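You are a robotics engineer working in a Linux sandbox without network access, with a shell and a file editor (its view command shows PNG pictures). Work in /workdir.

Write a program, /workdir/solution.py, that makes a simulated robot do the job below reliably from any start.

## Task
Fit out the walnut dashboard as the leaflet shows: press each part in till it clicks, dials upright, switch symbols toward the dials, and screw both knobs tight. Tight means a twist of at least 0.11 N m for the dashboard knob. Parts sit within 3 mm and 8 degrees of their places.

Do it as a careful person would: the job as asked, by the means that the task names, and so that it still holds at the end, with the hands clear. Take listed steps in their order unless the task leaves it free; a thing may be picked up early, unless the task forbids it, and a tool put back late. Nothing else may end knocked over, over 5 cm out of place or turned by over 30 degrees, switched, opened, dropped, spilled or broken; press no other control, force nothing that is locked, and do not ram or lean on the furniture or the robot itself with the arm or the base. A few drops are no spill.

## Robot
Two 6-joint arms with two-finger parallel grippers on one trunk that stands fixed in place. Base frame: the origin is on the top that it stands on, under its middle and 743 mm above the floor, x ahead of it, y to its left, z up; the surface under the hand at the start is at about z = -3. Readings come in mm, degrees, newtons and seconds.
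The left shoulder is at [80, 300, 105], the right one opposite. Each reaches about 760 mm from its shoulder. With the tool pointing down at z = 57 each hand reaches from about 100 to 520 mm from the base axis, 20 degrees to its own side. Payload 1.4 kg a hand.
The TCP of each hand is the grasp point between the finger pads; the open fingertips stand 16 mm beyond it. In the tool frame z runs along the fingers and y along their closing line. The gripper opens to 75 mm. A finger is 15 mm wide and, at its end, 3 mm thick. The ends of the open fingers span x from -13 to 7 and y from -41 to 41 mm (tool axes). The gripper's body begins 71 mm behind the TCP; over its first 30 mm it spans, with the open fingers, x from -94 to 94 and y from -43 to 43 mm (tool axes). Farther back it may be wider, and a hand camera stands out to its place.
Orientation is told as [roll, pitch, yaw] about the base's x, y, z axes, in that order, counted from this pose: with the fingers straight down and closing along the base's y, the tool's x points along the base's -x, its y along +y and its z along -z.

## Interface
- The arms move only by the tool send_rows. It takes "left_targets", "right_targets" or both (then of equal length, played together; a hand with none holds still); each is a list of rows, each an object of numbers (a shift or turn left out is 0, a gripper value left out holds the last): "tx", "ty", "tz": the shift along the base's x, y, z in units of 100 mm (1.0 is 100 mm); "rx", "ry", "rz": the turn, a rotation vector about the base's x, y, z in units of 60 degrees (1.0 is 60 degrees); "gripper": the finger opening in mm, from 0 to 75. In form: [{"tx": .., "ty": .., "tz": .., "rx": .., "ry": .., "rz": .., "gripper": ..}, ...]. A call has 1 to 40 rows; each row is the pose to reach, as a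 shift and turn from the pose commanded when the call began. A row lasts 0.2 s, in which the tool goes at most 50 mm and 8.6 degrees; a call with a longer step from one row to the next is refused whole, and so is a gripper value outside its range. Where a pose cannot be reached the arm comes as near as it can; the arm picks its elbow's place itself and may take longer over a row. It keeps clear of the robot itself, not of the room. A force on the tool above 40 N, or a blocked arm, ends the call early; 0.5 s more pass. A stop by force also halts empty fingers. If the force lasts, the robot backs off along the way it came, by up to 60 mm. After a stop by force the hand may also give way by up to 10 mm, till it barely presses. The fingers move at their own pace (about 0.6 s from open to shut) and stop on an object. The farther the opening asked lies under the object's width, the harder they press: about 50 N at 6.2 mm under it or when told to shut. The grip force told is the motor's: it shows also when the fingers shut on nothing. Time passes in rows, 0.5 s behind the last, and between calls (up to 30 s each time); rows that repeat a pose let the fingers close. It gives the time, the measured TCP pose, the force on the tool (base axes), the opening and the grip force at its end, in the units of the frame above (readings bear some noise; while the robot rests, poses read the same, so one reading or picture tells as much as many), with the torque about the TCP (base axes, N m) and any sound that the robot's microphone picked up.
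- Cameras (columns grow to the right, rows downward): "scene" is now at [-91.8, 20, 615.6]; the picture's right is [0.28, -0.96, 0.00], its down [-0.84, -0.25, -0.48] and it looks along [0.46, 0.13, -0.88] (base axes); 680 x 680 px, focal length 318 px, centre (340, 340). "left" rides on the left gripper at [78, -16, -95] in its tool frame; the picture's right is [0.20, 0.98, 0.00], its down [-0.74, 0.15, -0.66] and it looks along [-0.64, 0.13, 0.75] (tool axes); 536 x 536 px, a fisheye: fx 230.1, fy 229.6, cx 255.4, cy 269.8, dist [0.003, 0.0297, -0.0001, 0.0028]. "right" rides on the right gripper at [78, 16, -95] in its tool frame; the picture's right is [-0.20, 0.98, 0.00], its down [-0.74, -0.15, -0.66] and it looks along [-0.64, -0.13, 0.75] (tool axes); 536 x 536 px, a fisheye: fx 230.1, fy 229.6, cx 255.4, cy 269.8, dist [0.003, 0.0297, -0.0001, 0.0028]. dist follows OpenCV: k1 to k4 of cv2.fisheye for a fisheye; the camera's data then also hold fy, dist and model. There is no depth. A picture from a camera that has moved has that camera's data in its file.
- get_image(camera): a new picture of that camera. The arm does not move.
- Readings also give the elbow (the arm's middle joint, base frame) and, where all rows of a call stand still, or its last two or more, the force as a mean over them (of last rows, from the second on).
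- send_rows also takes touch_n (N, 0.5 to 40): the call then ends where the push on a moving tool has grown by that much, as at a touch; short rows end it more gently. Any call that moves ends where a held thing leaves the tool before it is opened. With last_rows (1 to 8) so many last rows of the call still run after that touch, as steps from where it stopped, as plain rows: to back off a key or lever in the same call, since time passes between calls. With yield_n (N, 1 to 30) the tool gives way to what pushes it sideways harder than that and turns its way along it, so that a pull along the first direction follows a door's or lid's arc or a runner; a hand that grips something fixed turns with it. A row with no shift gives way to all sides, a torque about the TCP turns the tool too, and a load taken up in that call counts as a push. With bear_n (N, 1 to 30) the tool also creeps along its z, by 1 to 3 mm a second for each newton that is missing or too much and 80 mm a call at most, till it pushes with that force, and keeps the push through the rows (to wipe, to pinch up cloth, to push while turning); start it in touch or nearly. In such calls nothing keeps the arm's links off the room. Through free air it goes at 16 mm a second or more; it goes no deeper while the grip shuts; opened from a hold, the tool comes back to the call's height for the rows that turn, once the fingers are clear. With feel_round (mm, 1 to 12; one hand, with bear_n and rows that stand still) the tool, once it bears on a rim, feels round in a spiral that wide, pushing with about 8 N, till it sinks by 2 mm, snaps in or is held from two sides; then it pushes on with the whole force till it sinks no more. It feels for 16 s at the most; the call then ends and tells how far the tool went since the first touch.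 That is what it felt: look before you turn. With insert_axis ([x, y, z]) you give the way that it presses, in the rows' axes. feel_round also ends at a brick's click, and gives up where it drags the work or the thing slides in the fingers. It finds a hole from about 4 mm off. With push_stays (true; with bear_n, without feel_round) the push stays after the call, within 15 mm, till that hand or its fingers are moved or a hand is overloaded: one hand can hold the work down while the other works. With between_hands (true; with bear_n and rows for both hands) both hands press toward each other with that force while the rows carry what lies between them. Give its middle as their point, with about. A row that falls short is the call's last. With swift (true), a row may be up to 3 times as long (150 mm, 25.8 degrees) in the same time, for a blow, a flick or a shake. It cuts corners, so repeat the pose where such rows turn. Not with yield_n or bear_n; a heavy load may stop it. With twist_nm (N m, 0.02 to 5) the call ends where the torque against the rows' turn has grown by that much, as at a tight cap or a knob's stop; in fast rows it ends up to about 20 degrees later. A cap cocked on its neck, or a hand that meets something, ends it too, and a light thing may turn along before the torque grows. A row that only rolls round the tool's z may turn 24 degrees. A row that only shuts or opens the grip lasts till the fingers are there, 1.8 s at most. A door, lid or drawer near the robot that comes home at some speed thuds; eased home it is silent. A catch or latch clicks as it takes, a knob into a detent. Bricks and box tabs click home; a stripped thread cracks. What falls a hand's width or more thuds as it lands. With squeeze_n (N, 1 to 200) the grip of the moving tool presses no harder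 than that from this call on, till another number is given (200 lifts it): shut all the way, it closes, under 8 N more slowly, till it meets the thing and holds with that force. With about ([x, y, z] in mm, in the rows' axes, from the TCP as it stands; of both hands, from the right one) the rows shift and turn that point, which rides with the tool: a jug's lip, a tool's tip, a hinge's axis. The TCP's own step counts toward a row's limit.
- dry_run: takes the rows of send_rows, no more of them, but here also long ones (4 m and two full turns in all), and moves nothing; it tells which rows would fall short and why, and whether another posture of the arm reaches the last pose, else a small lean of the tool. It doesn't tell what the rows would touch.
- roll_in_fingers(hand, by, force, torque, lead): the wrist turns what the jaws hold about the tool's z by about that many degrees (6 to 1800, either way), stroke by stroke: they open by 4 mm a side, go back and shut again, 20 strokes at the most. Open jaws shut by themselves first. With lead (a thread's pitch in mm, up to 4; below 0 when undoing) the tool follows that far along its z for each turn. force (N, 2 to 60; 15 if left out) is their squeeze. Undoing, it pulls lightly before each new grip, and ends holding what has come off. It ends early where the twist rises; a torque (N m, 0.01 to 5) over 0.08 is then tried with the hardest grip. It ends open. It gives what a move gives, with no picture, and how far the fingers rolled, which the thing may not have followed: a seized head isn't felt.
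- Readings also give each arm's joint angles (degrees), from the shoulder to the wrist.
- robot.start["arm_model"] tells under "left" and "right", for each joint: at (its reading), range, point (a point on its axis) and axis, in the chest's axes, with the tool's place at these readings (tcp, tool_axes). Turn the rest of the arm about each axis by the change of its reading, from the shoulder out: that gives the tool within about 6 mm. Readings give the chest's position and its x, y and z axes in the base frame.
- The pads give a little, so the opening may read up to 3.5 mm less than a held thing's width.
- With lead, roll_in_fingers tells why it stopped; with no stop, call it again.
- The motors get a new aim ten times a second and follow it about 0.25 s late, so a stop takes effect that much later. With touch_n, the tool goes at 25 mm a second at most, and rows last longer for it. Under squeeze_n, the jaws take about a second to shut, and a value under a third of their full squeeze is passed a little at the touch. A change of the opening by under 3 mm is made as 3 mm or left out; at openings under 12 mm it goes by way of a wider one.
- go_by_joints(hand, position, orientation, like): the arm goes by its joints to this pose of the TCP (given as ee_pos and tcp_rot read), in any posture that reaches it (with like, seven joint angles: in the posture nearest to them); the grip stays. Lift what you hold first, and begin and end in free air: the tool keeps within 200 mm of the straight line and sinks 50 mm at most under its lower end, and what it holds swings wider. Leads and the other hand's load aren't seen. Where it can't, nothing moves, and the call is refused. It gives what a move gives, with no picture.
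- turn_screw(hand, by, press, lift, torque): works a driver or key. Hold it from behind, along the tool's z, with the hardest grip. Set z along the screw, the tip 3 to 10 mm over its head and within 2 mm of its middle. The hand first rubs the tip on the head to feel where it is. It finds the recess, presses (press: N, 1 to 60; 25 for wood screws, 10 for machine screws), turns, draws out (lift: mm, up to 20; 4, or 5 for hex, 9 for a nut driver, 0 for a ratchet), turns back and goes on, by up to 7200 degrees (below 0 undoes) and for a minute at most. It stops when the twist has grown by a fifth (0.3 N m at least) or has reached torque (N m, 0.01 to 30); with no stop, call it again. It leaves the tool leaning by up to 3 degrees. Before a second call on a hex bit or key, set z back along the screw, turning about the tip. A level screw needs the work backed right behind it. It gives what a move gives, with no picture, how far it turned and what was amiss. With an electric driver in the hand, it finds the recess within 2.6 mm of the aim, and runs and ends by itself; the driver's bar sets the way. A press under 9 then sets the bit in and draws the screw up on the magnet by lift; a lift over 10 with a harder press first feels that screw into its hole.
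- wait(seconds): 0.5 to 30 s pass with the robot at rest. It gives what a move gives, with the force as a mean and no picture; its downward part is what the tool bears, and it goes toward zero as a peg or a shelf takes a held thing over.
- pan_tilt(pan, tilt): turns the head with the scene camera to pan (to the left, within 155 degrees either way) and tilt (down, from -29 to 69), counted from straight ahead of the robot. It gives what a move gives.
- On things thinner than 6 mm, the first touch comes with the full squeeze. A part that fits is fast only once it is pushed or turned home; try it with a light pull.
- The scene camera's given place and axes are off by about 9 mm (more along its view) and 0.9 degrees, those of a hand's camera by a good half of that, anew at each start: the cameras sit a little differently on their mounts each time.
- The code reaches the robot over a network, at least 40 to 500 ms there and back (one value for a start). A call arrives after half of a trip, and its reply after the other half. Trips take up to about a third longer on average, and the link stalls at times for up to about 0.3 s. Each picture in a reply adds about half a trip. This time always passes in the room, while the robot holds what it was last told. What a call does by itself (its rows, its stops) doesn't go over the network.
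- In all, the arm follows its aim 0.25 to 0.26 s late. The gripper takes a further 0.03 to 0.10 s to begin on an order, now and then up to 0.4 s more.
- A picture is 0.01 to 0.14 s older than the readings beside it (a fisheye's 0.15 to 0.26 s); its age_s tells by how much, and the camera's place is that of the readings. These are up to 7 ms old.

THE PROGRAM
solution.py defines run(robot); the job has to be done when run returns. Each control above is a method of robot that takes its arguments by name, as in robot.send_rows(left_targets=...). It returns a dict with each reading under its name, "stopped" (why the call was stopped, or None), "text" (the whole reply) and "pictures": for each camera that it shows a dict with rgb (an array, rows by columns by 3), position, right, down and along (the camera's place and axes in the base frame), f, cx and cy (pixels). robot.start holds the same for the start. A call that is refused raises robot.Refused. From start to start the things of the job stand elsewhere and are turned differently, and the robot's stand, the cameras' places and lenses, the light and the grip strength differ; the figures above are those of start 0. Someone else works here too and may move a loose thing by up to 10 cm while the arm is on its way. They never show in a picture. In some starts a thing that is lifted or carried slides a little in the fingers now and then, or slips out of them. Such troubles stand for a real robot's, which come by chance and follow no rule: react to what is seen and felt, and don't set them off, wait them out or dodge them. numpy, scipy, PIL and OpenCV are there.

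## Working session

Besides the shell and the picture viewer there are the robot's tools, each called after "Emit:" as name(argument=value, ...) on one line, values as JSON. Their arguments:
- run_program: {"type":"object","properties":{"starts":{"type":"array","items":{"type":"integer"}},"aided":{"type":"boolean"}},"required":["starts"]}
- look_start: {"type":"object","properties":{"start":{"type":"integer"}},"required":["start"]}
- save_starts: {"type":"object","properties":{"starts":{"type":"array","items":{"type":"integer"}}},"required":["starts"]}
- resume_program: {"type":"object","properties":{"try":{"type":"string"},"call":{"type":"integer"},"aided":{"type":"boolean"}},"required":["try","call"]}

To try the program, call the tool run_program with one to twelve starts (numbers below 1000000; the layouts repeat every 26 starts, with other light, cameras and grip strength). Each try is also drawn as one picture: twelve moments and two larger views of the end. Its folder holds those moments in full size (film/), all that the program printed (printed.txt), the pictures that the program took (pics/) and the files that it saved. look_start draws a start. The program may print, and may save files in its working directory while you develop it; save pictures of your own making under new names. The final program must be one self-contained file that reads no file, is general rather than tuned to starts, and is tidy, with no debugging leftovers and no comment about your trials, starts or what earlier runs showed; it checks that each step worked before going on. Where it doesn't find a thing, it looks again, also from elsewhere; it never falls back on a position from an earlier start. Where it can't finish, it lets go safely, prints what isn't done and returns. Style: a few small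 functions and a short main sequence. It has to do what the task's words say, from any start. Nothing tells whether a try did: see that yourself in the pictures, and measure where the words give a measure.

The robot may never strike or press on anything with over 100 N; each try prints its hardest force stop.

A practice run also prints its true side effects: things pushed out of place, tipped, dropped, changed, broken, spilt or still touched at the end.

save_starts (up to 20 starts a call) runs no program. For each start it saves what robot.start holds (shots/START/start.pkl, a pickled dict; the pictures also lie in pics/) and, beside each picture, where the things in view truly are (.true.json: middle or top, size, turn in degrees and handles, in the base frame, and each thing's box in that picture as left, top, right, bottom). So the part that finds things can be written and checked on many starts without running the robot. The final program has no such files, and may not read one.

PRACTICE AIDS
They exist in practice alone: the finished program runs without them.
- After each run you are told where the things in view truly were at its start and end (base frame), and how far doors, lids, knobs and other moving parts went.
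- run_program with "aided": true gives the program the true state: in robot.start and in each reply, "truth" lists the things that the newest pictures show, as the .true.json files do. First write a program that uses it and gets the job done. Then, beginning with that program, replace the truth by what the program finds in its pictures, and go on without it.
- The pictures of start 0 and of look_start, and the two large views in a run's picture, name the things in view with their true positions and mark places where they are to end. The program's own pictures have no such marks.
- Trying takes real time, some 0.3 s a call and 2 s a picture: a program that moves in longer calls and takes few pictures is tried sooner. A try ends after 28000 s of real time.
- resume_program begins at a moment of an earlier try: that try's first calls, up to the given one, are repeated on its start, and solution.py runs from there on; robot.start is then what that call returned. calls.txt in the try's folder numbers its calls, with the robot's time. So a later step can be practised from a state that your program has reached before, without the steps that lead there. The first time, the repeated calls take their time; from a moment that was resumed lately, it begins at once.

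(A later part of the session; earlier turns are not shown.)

```bash
cd /workdir/dev; cat src/00* src/10* src/20* src/25* src/30* 2>/dev/null
```

```text
"""Fit out the walnut dashboard: dials, vents, lamps, switches, lighter, knobs.

Lengths are in mm and angles in radians; a pose is a 4 x 4 matrix in the base frame.
"""
import collections
import itertools

import cv2
import numpy as np
from scipy import ndimage, optimize
from scipy.spatial.transform import Rotation

DEG = np.pi / 180
X, Y, Z = range(3)
inv, norm = np.linalg.inv, np.linalg.norm


# ---------------------------------------------------------------- geometry

def shift(x=0.0, y=0.0, z=0.0):
    p = np.stack(np.broadcast_arrays(x, y, z), -1)
    pose = np.tile(np.eye(4), p.shape[:-1] + (1, 1))
    pose[..., :3, 3] = p
    return pose


def turn(axis, angle):
    i, j = (axis + 1) % 3, (axis + 2) % 3
    pose = np.tile(np.eye(4), np.shape(angle) + (1, 1))
    pose[..., i, i] = pose[..., j, j] = np.cos(angle)
    pose[..., j, i] = np.sin(angle)
    pose[..., i, j] = -np.sin(angle)
    return pose


def nudge(v):
    """The pose of a shift v[:3] and a rotation vector v[3:]."""
    pose = shift(*v[:3])
    pose[:3, :3] = cv2.Rodrigues(np.array(v[3:], float))[0]
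    return pose


def carry(pose, points):
    """Points (n x 3, or a single one) moved by one pose or by each of many."""
    points = np.asarray(points, float)
    if points.ndim == 1:
        return pose[..., :3, :3] @ points + pose[..., :3, 3]
    return points @ np.swapaxes(pose[..., :3, :3], -1, -2) + pose[..., None, :3, 3]


def rotvec(a, b):
    """The turn from pose b to pose a, in base axes."""
    return Rotation.from_matrix(a[..., :3, :3] @ np.swapaxes(b[..., :3, :3], -1, -2)).as_rotvec()


def grid(*axes):
    return np.array(list(itertools.product(*axes)), float)


def wrap(angle):
    return (angle + np.pi) % (2 * np.pi) - np.pi


# ---------------------------------------------------------------- the arm's chain

LOW = DEG * np.array([-148, -88, 2, -88, -88, -118])
HIGH = DEG * np.array([148, 118, 175, 88, 88, 118])
UPPER_ARM, FOREARM, WRIST, ELBOW_BEND = 264.0, 252.3, 74.0, 13.77 * DEG
TOOL = np.array([44.0, 0.0, 166.3])


def chain(base, q):
    """The frames of the six links and of the tool at joint angles q."""
    q = np.moveaxis(q, -1, 0)
    steps = [base @ turn(Z, q[0]), shift(20) @ turn(Y, q[1]),
             shift(z=UPPER_ARM) @ turn(Y, q[2] - ELBOW_BEND),
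             shift(z=FOREARM) @ turn(Y, q[3] + ELBOW_BEND),
             shift(z=WRIST) @ turn(X, q[4]), turn(Z, q[5]), shift(*TOOL)]
    return list(itertools.accumulate(steps, np.matmul))


def solve(base, pose):
    """The joint angles for a tool pose; NaN where it is too far away."""
    x, y, z = np.moveaxis(carry(pose, -TOOL) - base[:3, 3], -1, 0)
    heading = np.arctan2(y, x)
    m = turn(Z, -heading) @ pose
    pitch = np.arctan2(m[..., 0, 2], m[..., 2, 2]) % (2 * np.pi)
    r, h = np.hypot(x, y) - 20 - WRIST * np.sin(pitch), z - WRIST * np.cos(pitch)
    c = (r * r + h * h - UPPER_ARM ** 2 - FOREARM ** 2) / (2 * UPPER_ARM * FOREARM)
    bend = np.arccos(np.where(abs(c) < 1, c, np.nan))
    lift = np.arctan2(r, h) - np.arctan2(FOREARM * np.sin(bend), UPPER_ARM + FOREARM * c)
    elbow = bend + ELBOW_BEND
    return np.stack([heading, lift, elbow, pitch - lift - elbow, -np.arcsin(np.clip(m[..., 1, 2], -1, 1)),
                     np.arctan2(m[..., 1, 0], m[..., 1, 1])], -1)


# ---------------------------------------------------------------- the gripper

DOWN = turn(Y, np.pi)
OPEN = 75.0
PINCH, FINGERTIP = np.array([1.0, 0.0, 11.5]), np.array([2.0, 0.0, 16.0])  # where parts are held and pressed
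# A finger's cross-sections in the tool frame: z, x of its back edge, thickness.
FINGER = np.array([(16, -4, 2), (0, -16, 5.5), (-20, -34, 10.5), (-38, -59, 17), (-58, -91, 24), (-75, -91, 24)])
FINGER_FRONT = 7.0
# Balls that fill a finger (x, y from its pad, z, radius) and the rest of the hand (x, y, z, radius).
FINGER_BALLS = np.array([(4.5, 1.5, 14, 2), (-2, 1.5, 14, 2), (4, 2.5, 6, 3), (-8, 2.5, 5, 3), (3, 4, -5, 4.5),
                         (-15, 4, -7, 4.5), (1, 6, -20, 7), (-28, 6, -22, 6), (-2, 9, -38, 10), (-46, 8, -39, 9),
                         (-4, 13, -57, 14), (-34, 13, -57, 14), (-64, 12, -54, 12), (-82, 7, -59, 10),
                         (-82, 18, -59, 10)])
HAND_BALLS = np.array([(x, y, -77, 14) for x in (-84, -44, -4) for y in (-31, 0, 31)]
                      + [(-44, 0, z, 32) for z in (-105, -140, -175)]
                      + [(-82, 0, -98, 18), (10, 5, -122, 10), (45, 10, -119, 10)])


def hand_balls(width, side):
    """Balls (x, y, z, radius) that fill the hand and its camera, in the tool frame."""
    finger = FINGER_BALLS + [0, width / 2, 0, 0]
    return np.vstack([finger, finger * [1, -1, 1, 1], HAND_BALLS * [1, -side, 1, 1], [(89, -19 * side, -108, 21)]])


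def finger_pieces(width):
    """The corners of convex pieces that make up both fingers."""
    return [np.array([(x, sign * (width / 2 + y), z) for z, back, thickness in pair
                      for x, y in ((back, 0), (FINGER_FRONT, 0), (FINGER_FRONT, thickness), (back, thickness))])
            for sign in (-1, 1) for pair in zip(FINGER, FINGER[1:])]


# ---------------------------------------------------------------- the dashboard

# The panel's frame: on its top, x to the right along the rows, y toward the dials.
PANEL_HALF, PANEL_HEIGHT, BENCH_HALF = (235, 95), 72.0, (585, 360)
LABELS = np.array([(x, 17, 0) for x in (-114, -38, 38, 114)] + [(x, -21, 0) for x in (-50, 0, 50)]
                  + [(x, -78, 0) for x in (-100, -50, 0, 50, 100)] + [(x, -68, 0) for x in (-200, -148, 190)], float)
LABEL_SIZE = np.array([30, 7.5])
STUDS, STUD_HEIGHT = [(-200, -44), (-148, -44)], 13.0
LEAFLET_HALF, LEAFLET_LENGTH, LEAFLET_LEAN = 210, 297, 30 * DEG


class Box:
    """An obstacle: a box about the origin of its pose, its upright edges rounded."""

    def __init__(self, pose, half, rounding=0.0):
        self.pose, self.half, self.rounding = pose, np.array(half, float), rounding

    def distance(self, points):
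        p = abs(carry(inv(self.pose), points)) - self.half
        x, y, z = p[..., 0] + self.rounding, p[..., 1] + self.rounding, p[..., 2]
        side = np.hypot(np.maximum(x, 0), np.maximum(y, 0)) + np.minimum(np.maximum(x, y), 0) - self.rounding
        return np.hypot(np.maximum(side, 0), np.maximum(z, 0)) + np.minimum(np.maximum(side, z), 0)

    def blocks(self, eye, points):
        """Whether the box lies between the eye and each point."""
        a, b = carry(inv(self.pose), eye), carry(inv(self.pose), points)
        near, far = np.sort([(sign * self.half - a) / (b - a + 1e-9) for sign in (-1, 1)], 0)
        return np.maximum(near.max(-1), 0) < np.minimum(far.min(-1), 1)


def clearance(centres, radii, boxes):
    """The least gap between any ball and any box, for each set of balls (up to 60 mm)."""
    gap = np.full(centres.shape[:-1], 60.0)
    for box in boxes:
        extent = abs(box.pose[:3, :3]) @ box.half + 60 + radii.max()
        near = ((abs(centres[..., 0] - box.pose[0, 3]) < extent[0]) & (abs(centres[..., 1] - box.pose[1, 3]) < extent[1])
                & (abs(centres[..., 2] - box.pose[2, 3]) < extent[2]))
        gap[near] = np.minimum(gap[near], box.distance(centres[near]) - np.broadcast_to(radii, gap.shape)[near])
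    return gap.min(-1)


# ---------------------------------------------------------------- the parts

BLACK, PAINT, CREAM, METAL, STEEL = range(5)
TELLING = np.array([1, 1, 1, 0.4, 0.3])  # how much each finish counts; metal mirrors what is round it


class Shape:
    """A body stacked along z from rings: (z, half width, finish up to the next ring).

    z = 0 rests on the panel once the part is home. With oblong, it has corners and is that much longer in y.
    """

    def __init__(self, name, rings, rests, oblong=None):
        self.name, self.oblong = name, oblong
        self.z, self.r, finishes = np.array(rings, float).T
        self.bottom, self.top = self.z[0], self.z[-1]
        self.half = np.array([self.r.max(), self.r.max() + (oblong or 0), (self.top - self.bottom) / 2])
        self.middle = np.array([0, 0, self.bottom + self.half[2]])
        radius = norm(self.half[:2]) if oblong else self.half[0] + 2
        self.balls = np.array([(0, 0, self.bottom + radius / 2, radius), (0, 0, self.top - radius / 2, radius)])
        cuts = np.ceil(np.hypot(np.diff(self.z), np.diff(self.r)) / 4)
        steps = np.concatenate([i + np.arange(n) / n for i, n in enumerate(cuts)] + [[len(cuts)]])
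        z, r = (np.interp(steps, np.arange(len(rings)), column)[:, None] for column in (self.z, self.r))
        x, y = np.cos(np.arange(41) * np.pi / 20), np.sin(np.arange(41) * np.pi / 20)
        if oblong:
            x, y = [x, y] / np.maximum(abs(x), abs(y))
        self.mesh(np.stack([r * x, (r + (oblong or 0)) * y, z + 0 * x], -1), finishes[steps[:-1].astype(int)])
        poses = [turn(Y, tilt * DEG) @ turn(Z, spin * DEG) @ shift(*-self.middle) for tilt, spin in rests]
        self.rests = [shift(z=-carry(pose, self.edges)[:, 2].min()) @ pose for pose in poses]

    def mesh(self, corners, finishes):
        """Facets with their areas and finishes, and the edges between each two of them."""
        a, b, c, d = corners[:-1, :-1], corners[:-1, 1:], corners[1:, 1:], corners[1:, :-1]
        self.facets, self.areas = (a + b + c + d).reshape(-1, 3) / 4, np.cross(c - a, d - b).reshape(-1, 3) / 2
        self.finishes = np.repeat(finishes, a.shape[1]).astype(int)
        index = np.arange(len(self.facets)).reshape(a.shape[:2])
        self.edges = np.concatenate([b + c, (c + d)[:-1]]).reshape(-1, 3) / 2
        self.spans = np.concatenate([c - b, (c - d)[:-1]]).reshape(-1, 3)
        self.between = np.stack([np.r_[index, index[:-1]].ravel(), np.r_[np.roll(index, -1, 1), index[1:]].ravel()])

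    def exposed(self, points, eye):
        """Whether the body leaves the line from each point to the eye free."""
        rays = (eye - points) / norm(eye - points, axis=1, keepdims=True)
        x, y, z = (points + rays * np.array([1, 2, 4, 7, 10, 14, 19, 25, 32, 40])[:, None, None]).T
        r = np.maximum(abs(x), abs(y) - self.oblong) if self.oblong else np.hypot(x, y)
        return (r > np.interp(z, self.z, self.r, 0, 0) - 0.4).all(1)

    def aspect(self, eye):
        """What an eye sees: the outlines' edges, and the facets with their apparent areas."""
        rays = eye - self.facets
        areas = (self.areas * rays).sum(1) / norm(rays, axis=1)
        looks = np.where(areas > 0, self.finishes, -1)[self.between]
        edges, facets = np.flatnonzero(looks[0] != looks[1]), np.flatnonzero(areas > 0)[::2]
        facets = facets[self.exposed(self.facets[facets], eye)]
        return edges[self.exposed(self.edges[edges], eye)], facets, 2 * areas[facets]


def bezelled(body, rim):
    return [(-34, 0, body), (-34, 24.2, body), (-32, 25.8, body), (0, 25.8, rim), (0, 28.6, rim), (9.7, 28.6, rim)]


# Rests are (tilt, spin) in degrees; the first is how the part is delivered.
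DIAL = Shape("dial", bezelled(PAINT, METAL) + [(9.7, 24.3, BLACK), (9.7, 18.1, PAINT), (9.7, 13.8, BLACK), (9.7, 0, BLACK)],
             [(0, 0), (85, 0), (180, 0)])
VENT = Shape("vent", bezelled(BLACK, BLACK) + [(9.7, 5, METAL), (9.7, 0, METAL)], [(0, 0), (85, 0), (180, 0)])
LAMP = Shape("lamp", [(-21.5, 0, BLACK), (-21.5, 3.9, BLACK), (-19.5, 5.9, BLACK), (0, 5.9, METAL), (0, 9, METAL),
                      (2.3, 9, METAL), (2.3, 8.6, PAINT), (10, 8.3, PAINT), (13, 7.3, PAINT), (13.5, 5, PAINT),
                      (13.5, 0, PAINT)], [(90, 0), (79, 0), (0, 0), (180, 0)])
SWITCH = Shape("switch", [(-25, 0, BLACK), (-25, 9.4, BLACK), (0, 9.8, PAINT), (0, 12.4, PAINT), (7.9, 12.4, PAINT),
                          (7.9, 8.8, PAINT), (11.8, 8.8, PAINT), (11.8, 0, PAINT)],
               [(84, 0), (83, 90), (0, 0), (180, 0)], oblong=4.4)
LIGHTER = Shape("lighter", [(-25.7, 0, STEEL), (-25.7, 9.8, STEEL), (-24, 10.4, STEEL), (0, 10.4, METAL), (0, 13.3, METAL),
                            (15.5, 12.5, METAL), (15.5, 8.1, BLACK), (16, 8.1, BLACK), (16, 0, BLACK)],
                [(83, 0), (0, 0), (180, 0)])
KNOB = Shape("knob", [(0, 0, BLACK), (0, 7.85, BLACK), (11.2, 7.85, BLACK), (12.7, 13.5, BLACK), (23.2, 13.8, BLACK),
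                      (25.7, 11.4, BLACK), (25.8, 8.25, CREAM), (25.8, 0, CREAM)], [(0, 0), (90, 0), (180, 0)])
BLOCK = Shape("block", [(0, 0, PAINT), (0, 20, PAINT), (26, 20, PAINT), (26, 0, PAINT)], [(0, 0)], 50)

HUES = {"red": (0, 13), "wooden": (27, 11), "yellow": (47, 11), "green": (135, 35), "blue": (220, 30)}
# The leaflet's steps: shape, colour and place on the panel.
JOBS = [(DIAL, "yellow", -114, 54), (DIAL, "blue", -38, 54), (DIAL, "green", 38, 54), (DIAL, "red", 114, 54),
        (VENT, "black", -190, 54), (VENT, "black", 190, 54),
        (LAMP, "green", -50, -5), (LAMP, "red", 0, -5), (LAMP, "blue", 50, -5),
        (SWITCH, "white", -100, -52), (SWITCH, "blue", -50, -52), (SWITCH, "red", 0, -52),
        (SWITCH, "green", 50, -52), (SWITCH, "yellow", 100, -52), (LIGHTER, "chrome", 190, -44),
        (KNOB, "black", *STUDS[0]), (KNOB, "black", *STUDS[1])]


class Part:
    def __init__(self, shape, colour, *place):
        self.shape, self.colour, self.place = shape, colour, place
        self.name = f"{colour} {shape.name}"
        self.pose = None
        self.decoys, self.mishaps = [], []  # places where it was looked for in vain; tool poses at its setbacks
        self.entered = self.done = False

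    def centre(self):
        return carry(self.pose, self.shape.middle)

    def box(self):
        shape = self.shape
        return Box(self.pose @ shift(*shape.middle), shape.half, 0 if shape.oblong else shape.half[0])


# ---------------------------------------------------------------- an arm

# The spread of what calibration finds: joint zeros, camera shift and turn, base shift and lean.
ERROR_SPREAD = np.r_[DEG * np.array([1, 0.7, 0.7, 2, 2, 2]), [6] * 3, [0.5 * DEG] * 3, [8, 8, 4], [1.2 * DEG] * 2]
SAG = DEG * np.array([0, 1.7, 0.3, 2.1, 2.6, 0]) / 1000  # per mm of the hand's lever
WRIST_PLAY, BASE_PLAY = DEG * np.array([0, 0, 0, 0.1, 0.14, 0]), 0.11 * DEG


class Setback(Exception):
    """A step did not work; the part has to be looked for and tried again."""


class Arm:
    def __init__(self, robot, name):
        self.robot, self.name = robot, name
        model, picture = robot.start["arm_model"][name], robot.start["pictures"][name]
        self.base = shift(*model["point"][0][:2], round(robot.start["chest position"][2]) + model["point"][1][2])
        self.side = np.sign(self.base[1, 3])
        self.errors = np.zeros(len(ERROR_SPREAD))
        self.held, self.hold = None, None
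        self.clicks, self.q = 0, None
        self.note(robot.start)
        self.aim, self.aim_known = self.read_pose, False
        self.lens = Lens(picture)
        self.mount = inv(self.read_pose) @ camera_pose(picture)
        self.rest = DEG * np.array([25 * self.side, -35, 110, 60, 0, 0])

    def note(self, reply):
        self.reply = reply
        roll, pitch, yaw = DEG * np.array(reply[self.name + "_tcp_rot"])
        self.read_pose = shift(*reply[self.name + "_ee_pos"]) @ turn(Z, yaw) @ turn(Y, pitch) @ turn(X, roll) @ DOWN
        self.width = reply[self.name + "_width"]
        self.force = np.array(reply[self.name + "_wrist_force"])
        self.follow(self.read_pose)

    def follow(self, read_pose):
        """Take the joint angles from a reading; the first link trails its motor by the gear's play."""
        q = solve(self.base, read_pose)
        if self.q is not None:
            q[0] = np.clip(self.q[0], q[0] - BASE_PLAY, q[0] + BASE_PLAY)
        if np.isfinite(q).all():
            self.q = q

    # The calibrated model.

    def sag(self, q):
        links = chain(self.base, q)
        weight = carry(links[5], [5, 0, 70])
        lever = np.stack([np.cross(weight - link[..., :3, 3], link[..., :3, axis])[..., 2]
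                          for link, axis in zip(links, (Z, Y, Y, Y, X, Z))], -1)
        return SAG * lever + WRIST_PLAY * np.tanh(lever / 8)

    def true_base(self):
        return self.base @ nudge(np.r_[self.errors[12:], 0])

    def true_mount(self):
        return shift(*self.errors[6:9]) @ self.mount @ nudge(np.r_[0, 0, 0, self.errors[9:12]])

    def links(self, q):
        return chain(self.true_base(), q + self.errors[:6] + self.sag(q))

    def tool(self):
        return self.links(self.q)[-1]

    def aimed(self):
        return self.links(solve(self.base, self.aim))[-1]

    def joints(self, pose, spare=2 * DEG):
        """The angles to command for a true tool pose; NaN where the arm cannot take it."""
        q = solve(np.eye(4), inv(self.true_base()) @ pose) - self.errors[:6]
        q = q - self.sag(q)
        fits = ((q > LOW + spare) & (q < HIGH - spare)).all(-1) & (q[..., 2] > ELBOW_BEND + 10 * DEG + spare)
        return np.where(fits[..., None], q, np.nan)

    def balls(self, q, width, laden=True):
        """Centres and radii of balls that fill the hand, its load and the arm from the elbow on."""
        links = self.links(q)
        sets = [(links[6], hand_balls(width, self.side)),
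                (links[3], np.array([(-70, 0, WRIST, 42), (0, 0, 0, 45), (-45, 0, 25, 35)])),
                (links[2], np.array([(-25, 0, z, 48) for z in (0, 65, 130, 190)]))]
        if laden and self.held:
            sets.append((links[6] @ self.hold, self.held.shape.balls))
        return np.concatenate([carry(link, b[:, :3]) for link, b in sets], -2), np.concatenate([b[:, 3] for _, b in sets])

    def boxes(self, q=None):
        """Boxes round the shoulder, the upper arm, the forearm and the hand."""
        links = self.links(self.q if q is None else q)
        return [Box(self.true_base() @ shift(z=-30), (50, 50, 72), 45),
                Box(links[1] @ shift(z=UPPER_ARM / 2), (40, 45, UPPER_ARM / 2 + 30), 30),
                Box(links[2] @ shift(-25, 0, FOREARM / 2), (50, 50, FOREARM / 2 + 45), 30),
                Box(links[6] @ shift(0, 0, -110), (115, 60, 126), 30)]

    def self_gap(self, q, width):
        """The hand's gap to what the robot keeps it from, or the wrist's to the zone over the shoulder where it loses its way."""
        links, hand = chain(np.eye(4), q), hand_balls(width, self.side)
        upper = Box(shift(z=UPPER_ARM / 2), (45, 47, UPPER_ARM / 2 + 45), 30)
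        foot = Box(shift(z=-92), (43, 112, 50), 15)
        gaps = np.minimum(upper.distance(carry(inv(links[1]) @ links[6], hand[:, :3])), foot.distance(carry(links[6], hand[:, :3])))
        return np.minimum((gaps - np.minimum(hand[:, 3], 15)).min(-1), (inv(links[0]) @ links[4])[..., 0, 3] - 70)

    # Moves.

    def call(self, control, **arguments):
        """Run one of the robot's controls. False if the hand is not aimed where rows told it to go."""
        try:
            reply = getattr(self.robot, control)(**arguments)
        except self.robot.Refused as refusal:
            raise Setback(f"{control} was refused: {refusal}") from refusal
        self.note(reply)
        self.clicks += "snap" in reply["text"] or "click" in reply["text"]
        if control != "send_rows" or reply["stopped"] or "out of reach" in reply["text"]:
            self.aim, self.aim_known = self.read_pose, False
            return False
        return True

    def send(self, poses, gripper=None, **options):
        """Command poses as rows, and a moment to come to rest. False if the call ended early."""
        poses = [*poses, poses[-1], poses[-1]]
        for first in range(0, len(poses), 40):
            batch = np.array(poses[first:first + 40])
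            steps = np.c_[(batch - self.aim)[:, :3, 3] / 100, rotvec(batch, self.aim) / (60 * DEG)]
            rows = [dict(zip(("tx", "ty", "tz", "rx", "ry", "rz"), step)) for step in steps.tolist()]
            if gripper is not None:
                rows[0]["gripper"] = float(np.clip(gripper, 0, OPEN))
            arrived = self.call("send_rows", **{self.name + "_targets": rows}, **options)
            if arrived:
                self.aim = batch[-1]
            if self.held and self.width < 6:
                raise Setback("it slipped out of the fingers")
            if not arrived:
                return False
        return True

    def resync(self):
        """In free air, make the commanded pose known again."""
        aim = self.read_pose
        self.call("go_by_joints", hand=self.name, position=self.reply[self.name + "_ee_pos"],
                  orientation=self.reply[self.name + "_tcp_rot"])
        self.aim, self.aim_known = aim, True

    def sweep(self, stations, gripper=None, pace=1.0):
        """Go through joint stations, easing in and out."""
        if not self.aim_known:
            self.resync()
        stations = np.vstack([solve(self.base, self.aim), *stations])
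        q = np.concatenate([np.linspace(a, b, 200) for a, b in zip(stations, stations[1:])])
        poses = chain(self.base, q)[-1]
        effort = np.r_[0, np.cumsum(np.maximum(norm(np.diff(poses[:, :3, 3], axis=0), axis=1) / 42,
                                               norm(rotvec(poses[1:], poses[:-1]), axis=1) / (7.2 * DEG)))] / pace
        count = int(effort[-1]) + 3
        speed = np.minimum(np.minimum(np.arange(count) + 1, count - np.arange(count)), 3)
        marks = np.cumsum(speed) / speed.sum() * effort[-1]
        rows = chain(self.base, np.stack([np.interp(marks, effort, column) for column in q.T], -1))[-1]
        if not self.send(rows, gripper):
            raise Setback("the arm was stopped on its way")

    def line(self, pose, step=12.0, gripper=None, **options):
        """Aim the true tool straight to a pose, as far as the arm can follow."""
        start = self.aimed() @ shift(*PINCH)
        move, spin = carry(pose, PINCH) - start[:3, 3], start[:3, :3].T @ rotvec(pose, start)
        count = int(max(norm(move) / step, norm(spin) / (5 * DEG))) + 1
        q = self.joints(np.array([shift(*move * t) @ start @ nudge(np.r_[0, 0, 0, spin * t]) @ shift(*-PINCH)
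                                  for t in np.arange(1, count + 1) / count]), 0)
        return self.send([*chain(self.base, q[np.isfinite(q[:, 0])])[-1]] or [self.aim], gripper, **options)

    def glide(self, x=0.0, y=0.0, z=0.0, **options):
        return self.line(shift(x, y, z) @ self.aimed(), **options)

    def approach(self, pose, point, within, tries=6):
        """Go to a near pose and work off the joints' friction till a point of the tool is there, within (aside, high)."""
        self.line(pose @ inv(self.tool()) @ self.aimed(), 8)
        for attempt in range(tries + 1):
            tool = self.tool()
            miss, twist = carry(pose, point) - carry(tool, point), rotvec(pose, tool)
            off = np.array([norm(miss[:2]), abs(miss[2])]) > within
            if attempt == tries or norm(miss) > 20 or not (off.any() or norm(twist) > 1 * DEG):
                return miss
            pivot = shift(*carry(self.aimed(), point))
            self.line(pivot @ nudge(np.r_[miss * [0.8, 0.8, 0.55], 0.7 * twist]) @ inv(pivot) @ self.aimed())

    def lower(self, pose, point, lag):
        """Let the tool down to a pose, or till it lags that far behind its aim. Gives the height that is left."""
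        slack = (carry(self.tool(), point) - carry(self.aimed(), point))[2]
        for _ in range(30):
            miss = carry(pose, point) - carry(self.tool(), point)
            behind = (carry(self.tool(), point) - carry(self.aimed(), point))[2] - slack
            if miss[2] > -1 or behind > lag or not self.glide(*miss[:2] / 2, max(miss[2], -3)):
                break
        if behind > lag:
            self.glide(z=behind)
        return -miss[2]

    def grip(self, opening, **options):
        self.send([self.aim], opening, **options)
```

```bash
cd /workdir/dev; cat src/40* src/50*
```

```text
# ---------------------------------------------------------------- pictures

def camera_pose(picture):
    pose = shift(*picture["position"])
    pose[:3, :3] = Rotation.from_matrix(np.c_[picture["right"], picture["down"], picture["along"]]).as_matrix()
    return pose


def sample(image, pixels, how=cv2.INTER_LINEAR):
    """The image's values at an array of (column, row) places."""
    flat = np.asarray(pixels, np.float32).reshape(-1, 2)
    table = np.pad(flat, ((0, 1024 - len(flat) % 1024), (0, 0))).reshape(-1, 1024, 2)
    values = cv2.remap(image, table, None, how).reshape((-1,) + image.shape[2:])
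    return values[:len(flat)].reshape(np.shape(pixels)[:-1] + image.shape[2:])


def plane(xs, ys):
    return np.stack(np.broadcast_arrays(xs[None], ys[:, None], 0.0), -1)


def peak(values):
    """The place (between samples) and the height of the maximum along the last axis."""
    i = np.argmax(values[..., 1:-1], -1) + 1
    a, b, c = (np.take_along_axis(values, i[..., None] + k, -1)[..., 0] for k in (-1, 0, 1))
    return i + np.clip(0.5 * (a - c) / np.minimum(a - 2 * b + c, -1e-9), -1, 1), b


class Lens:
    def __init__(self, picture):
        self.focal = np.array([picture["f"], picture["fy"]])
        self.centre = np.array([picture["cx"], picture["cy"]])
        self.bend = np.r_[picture["dist"][::-1], 1]
        self.shape = picture["rgb"].shape[:2]

    def project(self, points):
        off = np.hypot(points[..., 0], points[..., 1]) + 1e-9
        angle = np.arctan2(off, points[..., 2])
        scale = angle * np.polyval(self.bend, angle ** 2) / off
        return points[..., :2] * scale[..., None] * self.focal + self.centre


def open_field(lens, hands):
    """The pixels that grippers leave free; each is given as its pose before the camera and its opening."""
    free = cv2.circle(np.zeros(lens.shape, np.uint8), lens.centre.round().astype(int).tolist(), 268, 1, -1)
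    for pose, width in hands:
        for piece in finger_pieces(width):
            cv2.fillConvexPoly(free, cv2.convexHull(lens.project(carry(pose, piece)).round().astype(np.int32)), 0)
    free[int(lens.project(carry(hands[0][0], [(-90, 0, -62), (7, 0, -62)]))[:, 1].min()):] = 0
    return cv2.erode(free, np.ones((7, 7), np.uint8), borderValue=0)


class View:
    """A picture from a hand's camera, with the camera's pose and what stands in its way."""

    def __init__(self, arm, rgb, screens, hands):
        self.arm, self.rgb, self.screens, self.q = arm, rgb, screens, arm.q
        self.place()
        self.field = open_field(arm.lens, [(inv(self.camera) @ hand.tool(), hand.width) for hand in hands])

    def place(self, correction=np.eye(4)):
        self.tool = correction @ self.arm.links(self.q)[-1]
        self.camera = self.tool @ self.arm.true_mount()

    def colours(self, pixels):
        """In units of the table's grey."""
        return sample(self.rgb, pixels) / self.arm.grey

    def project(self, points):
        return self.arm.lens.project(carry(inv(self.camera), points))

    def shows(self, points, boxes=()):
        seen = sample(self.field, self.project(points), cv2.INTER_NEAREST) > 0
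        for box in [*self.screens, *boxes]:
            seen &= ~box.blocks(self.camera[:3, 3], points)
        return seen


# ---------------------------------------------------------------- calibration marks

def find_labels(view, panel, half):
    """Where the view shows grey name plates on the wood, in the panel's frame."""
    redness = view.rgb[..., 0].astype(np.float32) - view.rgb[..., 2]

    def look(image, points):
        return sample(image, view.project(carry(panel, points)), cv2.INTER_CUBIC)

    area = plane(np.arange(-half[0], half[0]), np.arange(-half[1], half[1]))
    plate = np.pad(np.zeros((7, 29), np.float32), ((3, 3), (6, 6)), constant_values=1)
    likeness = cv2.matchTemplate(look(redness, area), plate, cv2.TM_CCOEFF_NORMED)
    found = []
    for row, column in np.argwhere((likeness > 0.65) & (likeness == ndimage.maximum_filter(likeness, (11, 31)))):
        centre = area[row + 6, column + 20]
        patch = look(redness, centre + plane(np.arange(-80, 81) / 4, np.arange(-30, 31) / 4))
        ends = []
        for profile in (patch[22:39].mean(0), patch[:, 36:125].mean(1)):
            slope, middle = ndimage.gaussian_filter1d(profile, 3, order=1), len(profile) // 2
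            ends.append([peak(-slope[middle::-1]), peak(slope[middle:])])
        reach, contrast = np.moveaxis(ends, -1, 0)
        rim = centre + grid([-17.5, 0, 17.5], [-5.5, 5.5], [0])
        if ((abs(reach.sum(1) / 4 / LABEL_SIZE - 1) < [0.2, 0.35]).all() and contrast.min() > 0.6
                and look(view.rgb, rim).max() < 240 and look(redness, rim).min() > 12):
            found.append(centre + np.r_[(reach[:, 1] - reach[:, 0]) / 8, 0])
    return np.reshape(found, (-1, 3))


def name_labels(points):
    """For found plates, the index of each in LABELS (or -1), from their pattern alone."""
    seen, known = points @ [1, 1j, 0], LABELS @ [1, 1j, 0]
    i, j, k, m = np.indices((len(seen), len(seen), len(known), len(known))).reshape(4, -1)
    scale = (known[k] - known[m]) / (seen[i] - seen[j] + 1e-9)
    keep = (abs(scale - 1) < 0.3) & (k < m)
    if keep.any():
        misses = abs((scale[keep, None] * (seen - seen[i[keep], None]) + known[k[keep], None])[..., None] - known)
        best = misses[np.maximum(0, 1 - (misses.min(2) / 8) ** 2).sum(1).argmax()]
        if (best.min(1) < 8).sum() >= 8:
            return np.where(best.min(1) < 8, best.argmin(1), -1)
    return np.full(len(seen), -1)


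# ---------------------------------------------------------------- finding parts

PITCH = 1.5  # of the grid on which places are tried
RESTING = np.array([3, 3, 0, 0, 0, 0.2])  # the spread of a pose on a level top


def evidence(rgb, colour):
    """From -1 to 1, how much each pixel (1 = the table's grey) looks like each finish."""
    hue, saturation, value = cv2.split(cv2.cvtColor(rgb, cv2.COLOR_RGB2HSV))
    vivid = np.clip((saturation * value / (value + 0.15) - 0.22) / 0.1, -1, 1)
    black = np.minimum((0.66 - value) / 0.22, -vivid)
    cream = np.minimum((value + 2.5 * (rgb[..., 1] - rgb[..., 2]) - 1.15) / 0.2, (0.4 - saturation) / 0.1)
    paint = cream
    if colour in HUES:
        middle, spread = HUES[colour]
        paint = np.minimum(vivid, (spread - abs((hue - middle + 180) % 360 - 180)) / 3)
    glint = cv2.morphologyEx(value, cv2.MORPH_GRADIENT, np.ones((3, 3))) / 0.15 - 0.5
    grey = np.minimum(0.5 - vivid, 0.7 - black)
    return np.clip([black, paint, cream, np.minimum(glint, grey), np.minimum(0.6, grey)], -1, 1)


def edge_field(rgb):
    """The strength of edges (0 to 1) times the cosine and sine of twice their direction."""
    rgb = cv2.GaussianBlur(np.log(rgb + 0.25), (0, 0), 0.7)
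    rows, columns = np.gradient(rgb, axis=(0, 1))
    field = ((rows - 1j * columns) ** 2).mean(-1)
    field /= abs(field) + 0.05 ** 2
    return [field.real, field.imag]


def match(view, part, poses, reach, boxes):
    """How well the view agrees with each pose, shifted over a grid: the score and its greatest possible value."""
    shape, eye = part.shape, view.camera[:3, 3]
    centre = carry(poses[0], shape.middle)
    size = int(1.5 * norm(shape.half) / PITCH) + 4
    steps = PITCH * np.arange(-size - reach, size + reach + 1)
    area = centre + plane(steps, steps)
    rgb, seen = view.colours(view.project(area)), view.shows(area, boxes)
    rgb /= np.clip(np.percentile(np.r_[rgb[seen, 1], 1], 65), 0.65, 1.3)
    layers = (np.array([*evidence(rgb, part.colour), *edge_field(rgb), seen]) * seen).astype(np.float32)
    windows = np.lib.stride_tricks.sliding_window_view(layers, (2 * reach + 1,) * 2, (1, 2))

    def cast(points):
        return ((eye + (points - eye) * (centre[2] - eye[2]) / (points[:, 2:] - eye[2]) - centre) / PITCH + size)[:, :2]

    results = []
    for pose in poses:
        edges, facets, areas = shape.aspect(carry(inv(pose), eye))
        places = cast(carry(pose, shape.edges[edges]))
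        spans = (cast(carry(pose, shape.edges[edges] + shape.spans[edges])) - places) @ [1, 1j]
        spans = PITCH * spans ** 2 / (abs(spans) + 1e-9) * TELLING[shape.finishes[shape.between[:, edges]]].max(0)
        areas = areas / 6 * TELLING[shape.finishes[facets]]
        places = np.vstack([cast(carry(pose, shape.facets[facets])), places, places])
        columns, rows = np.clip(places.round().astype(int), 0, 2 * size).T
        kinds = np.r_[shape.finishes[facets], np.repeat([5, 6], len(edges))]
        weights = np.float32([np.r_[areas, spans.real, spans.imag], np.r_[areas, abs(spans), 0 * abs(spans)]])
        results.append([np.tensordot(w, windows[k, rows, columns], 1) for w, k in zip(weights, (kinds, 7))])
        results[-1][1] += 0.1 * weights[1].sum()
    return np.moveaxis(results, 1, 0)


def edge_misses(view, shape, poses, reach, boxes):
    """Across the first pose's outline: how far the picture's edges and the other poses' outlines lie from it."""
    edges = shape.aspect(carry(inv(poses[0]), view.camera[:3, 3]))[0]
    edges = edges[view.shows(carry(poses[0], shape.edges[edges]), boxes)]
    pixels = view.project(carry(poses, shape.edges[edges]))
    spans = view.project(carry(poses[0], shape.edges[edges] + shape.spans[edges])) - pixels[0]
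    lengths = norm(spans, axis=1) + 1e-9
    normals = spans[:, ::-1] * [1, -1] / lengths[:, None]
    steps = np.arange(-reach - 1, reach + 1.1, 0.5)
    places = pixels[0, :, None] + steps[:, None] * normals[:, None]
    lines = np.mean([view.colours(places + spans[:, None] * side) for side in (-0.33, 0, 0.33)], 0)
    slopes = norm(lines[:, 3:] - lines[:, :-3], axis=-1)
    middles = (steps[3:] + steps[:-3]) / 2
    where, height = peak(slopes * np.exp(-0.7 * (middles / reach) ** 2))
    strengths = np.clip(height / 0.15 - 0.15, 0, 1)
    return ((pixels[1:] - pixels[0]) * normals).sum(-1).T, middles[0] + where / 2, lengths, strengths


def refine(views, shape, pose, spread, axes=np.eye(4), boxes=(), reaches=(5, 4, 3, 2, 2)):
    """Draw a pose onto the pictures' edges, within a spread (3 shifts, 3 turns) along the given axes.

    Gives the pose and the share of its outline that lies on edges.
    """
    frame = shift(*carry(pose, shape.middle) - axes[:3, 3]) @ axes
    values, share = np.zeros(6), 0.0

    def moved(amounts):
        return frame @ nudge(amounts * spread) @ inv(frame) @ pose

    for reach in reaches:
        poses = np.array([moved(values + step) for step in np.r_[np.zeros((1, 6)), 0.01 * np.eye(6)]])
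        found = [edge_misses(view, shape, poses, reach, boxes) for view in views]
        slopes, misses, lengths, strengths = map(np.concatenate, zip(*found))
        slopes, step = slopes / 0.01, np.zeros(6)
        for scale in (reach, reach / 2, reach / 3, reach / 3):
            trusted = slopes.T * lengths * strengths / 8 / (1 + ((misses - slopes @ step) / scale) ** 2)
            step = np.linalg.solve(trusted @ slopes + np.eye(6), trusted @ misses - values)
        values += step
        share = strengths[abs(misses - slopes @ step) < 0.9].sum() / max(len(misses), 20)
    return moved(values), share


def search(views, part, place, rests, reach, boxes=()):
    """The likeliest poses of the part at rest near a place on a level top, each with its agreement (0 to 1)."""
    poses = []
    for rest in rests:
        period = 360 if abs(rest[2, 2]) < 0.9 else 180 if part.shape.oblong else 1
        poses += list(shift(*place) @ turn(Z, np.arange(0, period, 12) * DEG) @ rest)
    reach = int(reach / PITCH)
    score, most = sum(match(view, part, poses, reach, boxes) for view in views)
    score /= most
    tops = np.argwhere(score == ndimage.maximum_filter(score, 3))
    tops = tops[np.argsort(-score[tuple(tops.T)])[:4]]
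    return [(score[i, y, x], shift(PITCH * (x - reach), PITCH * (y - reach)) @ poses[i]) for i, y, x in tops]


def locate(views, part, place, rests, reach, boxes=()):
    """The agreement (0 to 1) and exact pose of the part near a place."""
    fits = []
    for score, rough in search(views, part, place, rests, reach, boxes):
        for slide in (0, -2, 2) if abs(rough[2, 2]) < 0.9 else [0]:
            pose, share = refine(views, part.shape, shift(*slide * rough[:2, 2]) @ rough, RESTING, boxes=boxes)
            fits.append((0.7 * score + 0.3 * share - 0.08 * (pose[2, 2] < -0.9), pose))
    return max(fits, key=lambda fit: fit[0])


def standing_out(views, area, boxes):
    """The places of an area of the table that are not bare in the views."""
    total, count = 0, 0.3
    for view in views:
        rgb = view.rgb / view.arm.grey
        value = rgb.mean(-1)
        odd = np.clip(np.maximum(np.maximum(np.ptp(rgb, axis=-1) / 0.2 - 0.6, (0.6 - value) / 0.15),
                                 cv2.morphologyEx(value, cv2.MORPH_GRADIENT, np.ones((3, 3))) / 0.2 - 0.6), 0, 1)
        weight = view.shows(area, boxes) * (400 / norm(area - view.camera[:3, 3], axis=-1)) ** 4
        total, count = total + weight * sample(odd, view.project(area)), count + weight
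    odd = cv2.GaussianBlur((total / count) ** 2, (0, 0), 2.2)
    return area[(odd > 0.12) & (odd == ndimage.maximum_filter(odd, 7))]


def spot_parts(cell, views, area, rests):
    """Set the poses of the missing parts that the views show on an area of the table."""
    missing = [part for part in cell.parts if part.pose is None]
    known, fixed = cell.part_boxes(), cell.fixtures()
    finds = []
    for place in standing_out(views, area + [0, 0, 10], known):
        near = sorted((view for view in views if view.shows(place)), key=lambda view: norm(view.camera[:3, 3] - place))
        if not near or any(box.distance(place) < 4 for box in known + fixed):
            continue
        patch = near[0].colours(near[0].project(place + plane(*[np.arange(-30, 30, PITCH)] * 2)))
        for part in {part.name: part for part in missing}.values():
            if part.colour not in HUES or (evidence(patch, part.colour)[PAINT] > 0).sum() > 10:
                reach = 12 + 0.6 * part.shape.half[1]
                score, pose = locate(near[:3], part, place - [0, 0, 10], part.shape.rests[rests], reach)
                finds.append((score - 0.08 * sum(norm(decoy - place) < 40 for decoy in part.decoys), pose, part))
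    for score, pose, like in sorted(finds, key=lambda find: -find[0] - 0.25 * (find[2].shape.half[1] > 25)):
        part = next((part for part in missing if part.name == like.name and part.pose is None), None)
        boxes = cell.part_boxes() + fixed
        if part and score > 0.33 and all(box.distance(carry(pose, part.shape.middle)) > 5 for box in boxes):
            part.pose = pose
    return finds


def facing(views, part, pose):
    """A standing dial's or switch's pose with its y toward the top of its face, and how clearly that shows."""
    shape = part.shape
    if shape is DIAL:
        angles = np.arange(0, 360, 2) * DEG
        ring = carry(pose @ turn(Z, angles), [(0, radius, shape.top) for radius in (15.7, 16.7, 17.7)])
        view = max(views, key=lambda view: view.shows(ring).mean() - norm(view.camera[:3, 3] - pose[:3, 3]) / 1e4)
        chroma = np.ptp(view.colours(view.project(ring)), axis=-1).mean(1)
        arc = np.clip(3 * chroma / np.percentile(chroma, 60) - 1, 0, 1) @ np.exp(1j * angles) / len(angles)
        return pose @ turn(Z, np.angle(arc)), 4 * abs(arc) * view.shows(ring).all()
    face = carry(pose, plane(np.arange(-6, 6.1, 0.5), np.arange(-11, 11.1, 0.5)) + [0, 0, shape.top])
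    lean = 0
    for view in views:
        rgb = view.colours(view.project(face))
        mark = norm(rgb - np.median(rgb, (0, 1)), axis=-1) / norm(np.median(rgb, (0, 1)))
        lean += view.shows(face).all() * (mark[-18:].mean() - mark[:18].mean())
    return pose @ turn(Z, np.pi * (lean < 0)), 10 * abs(lean)
```

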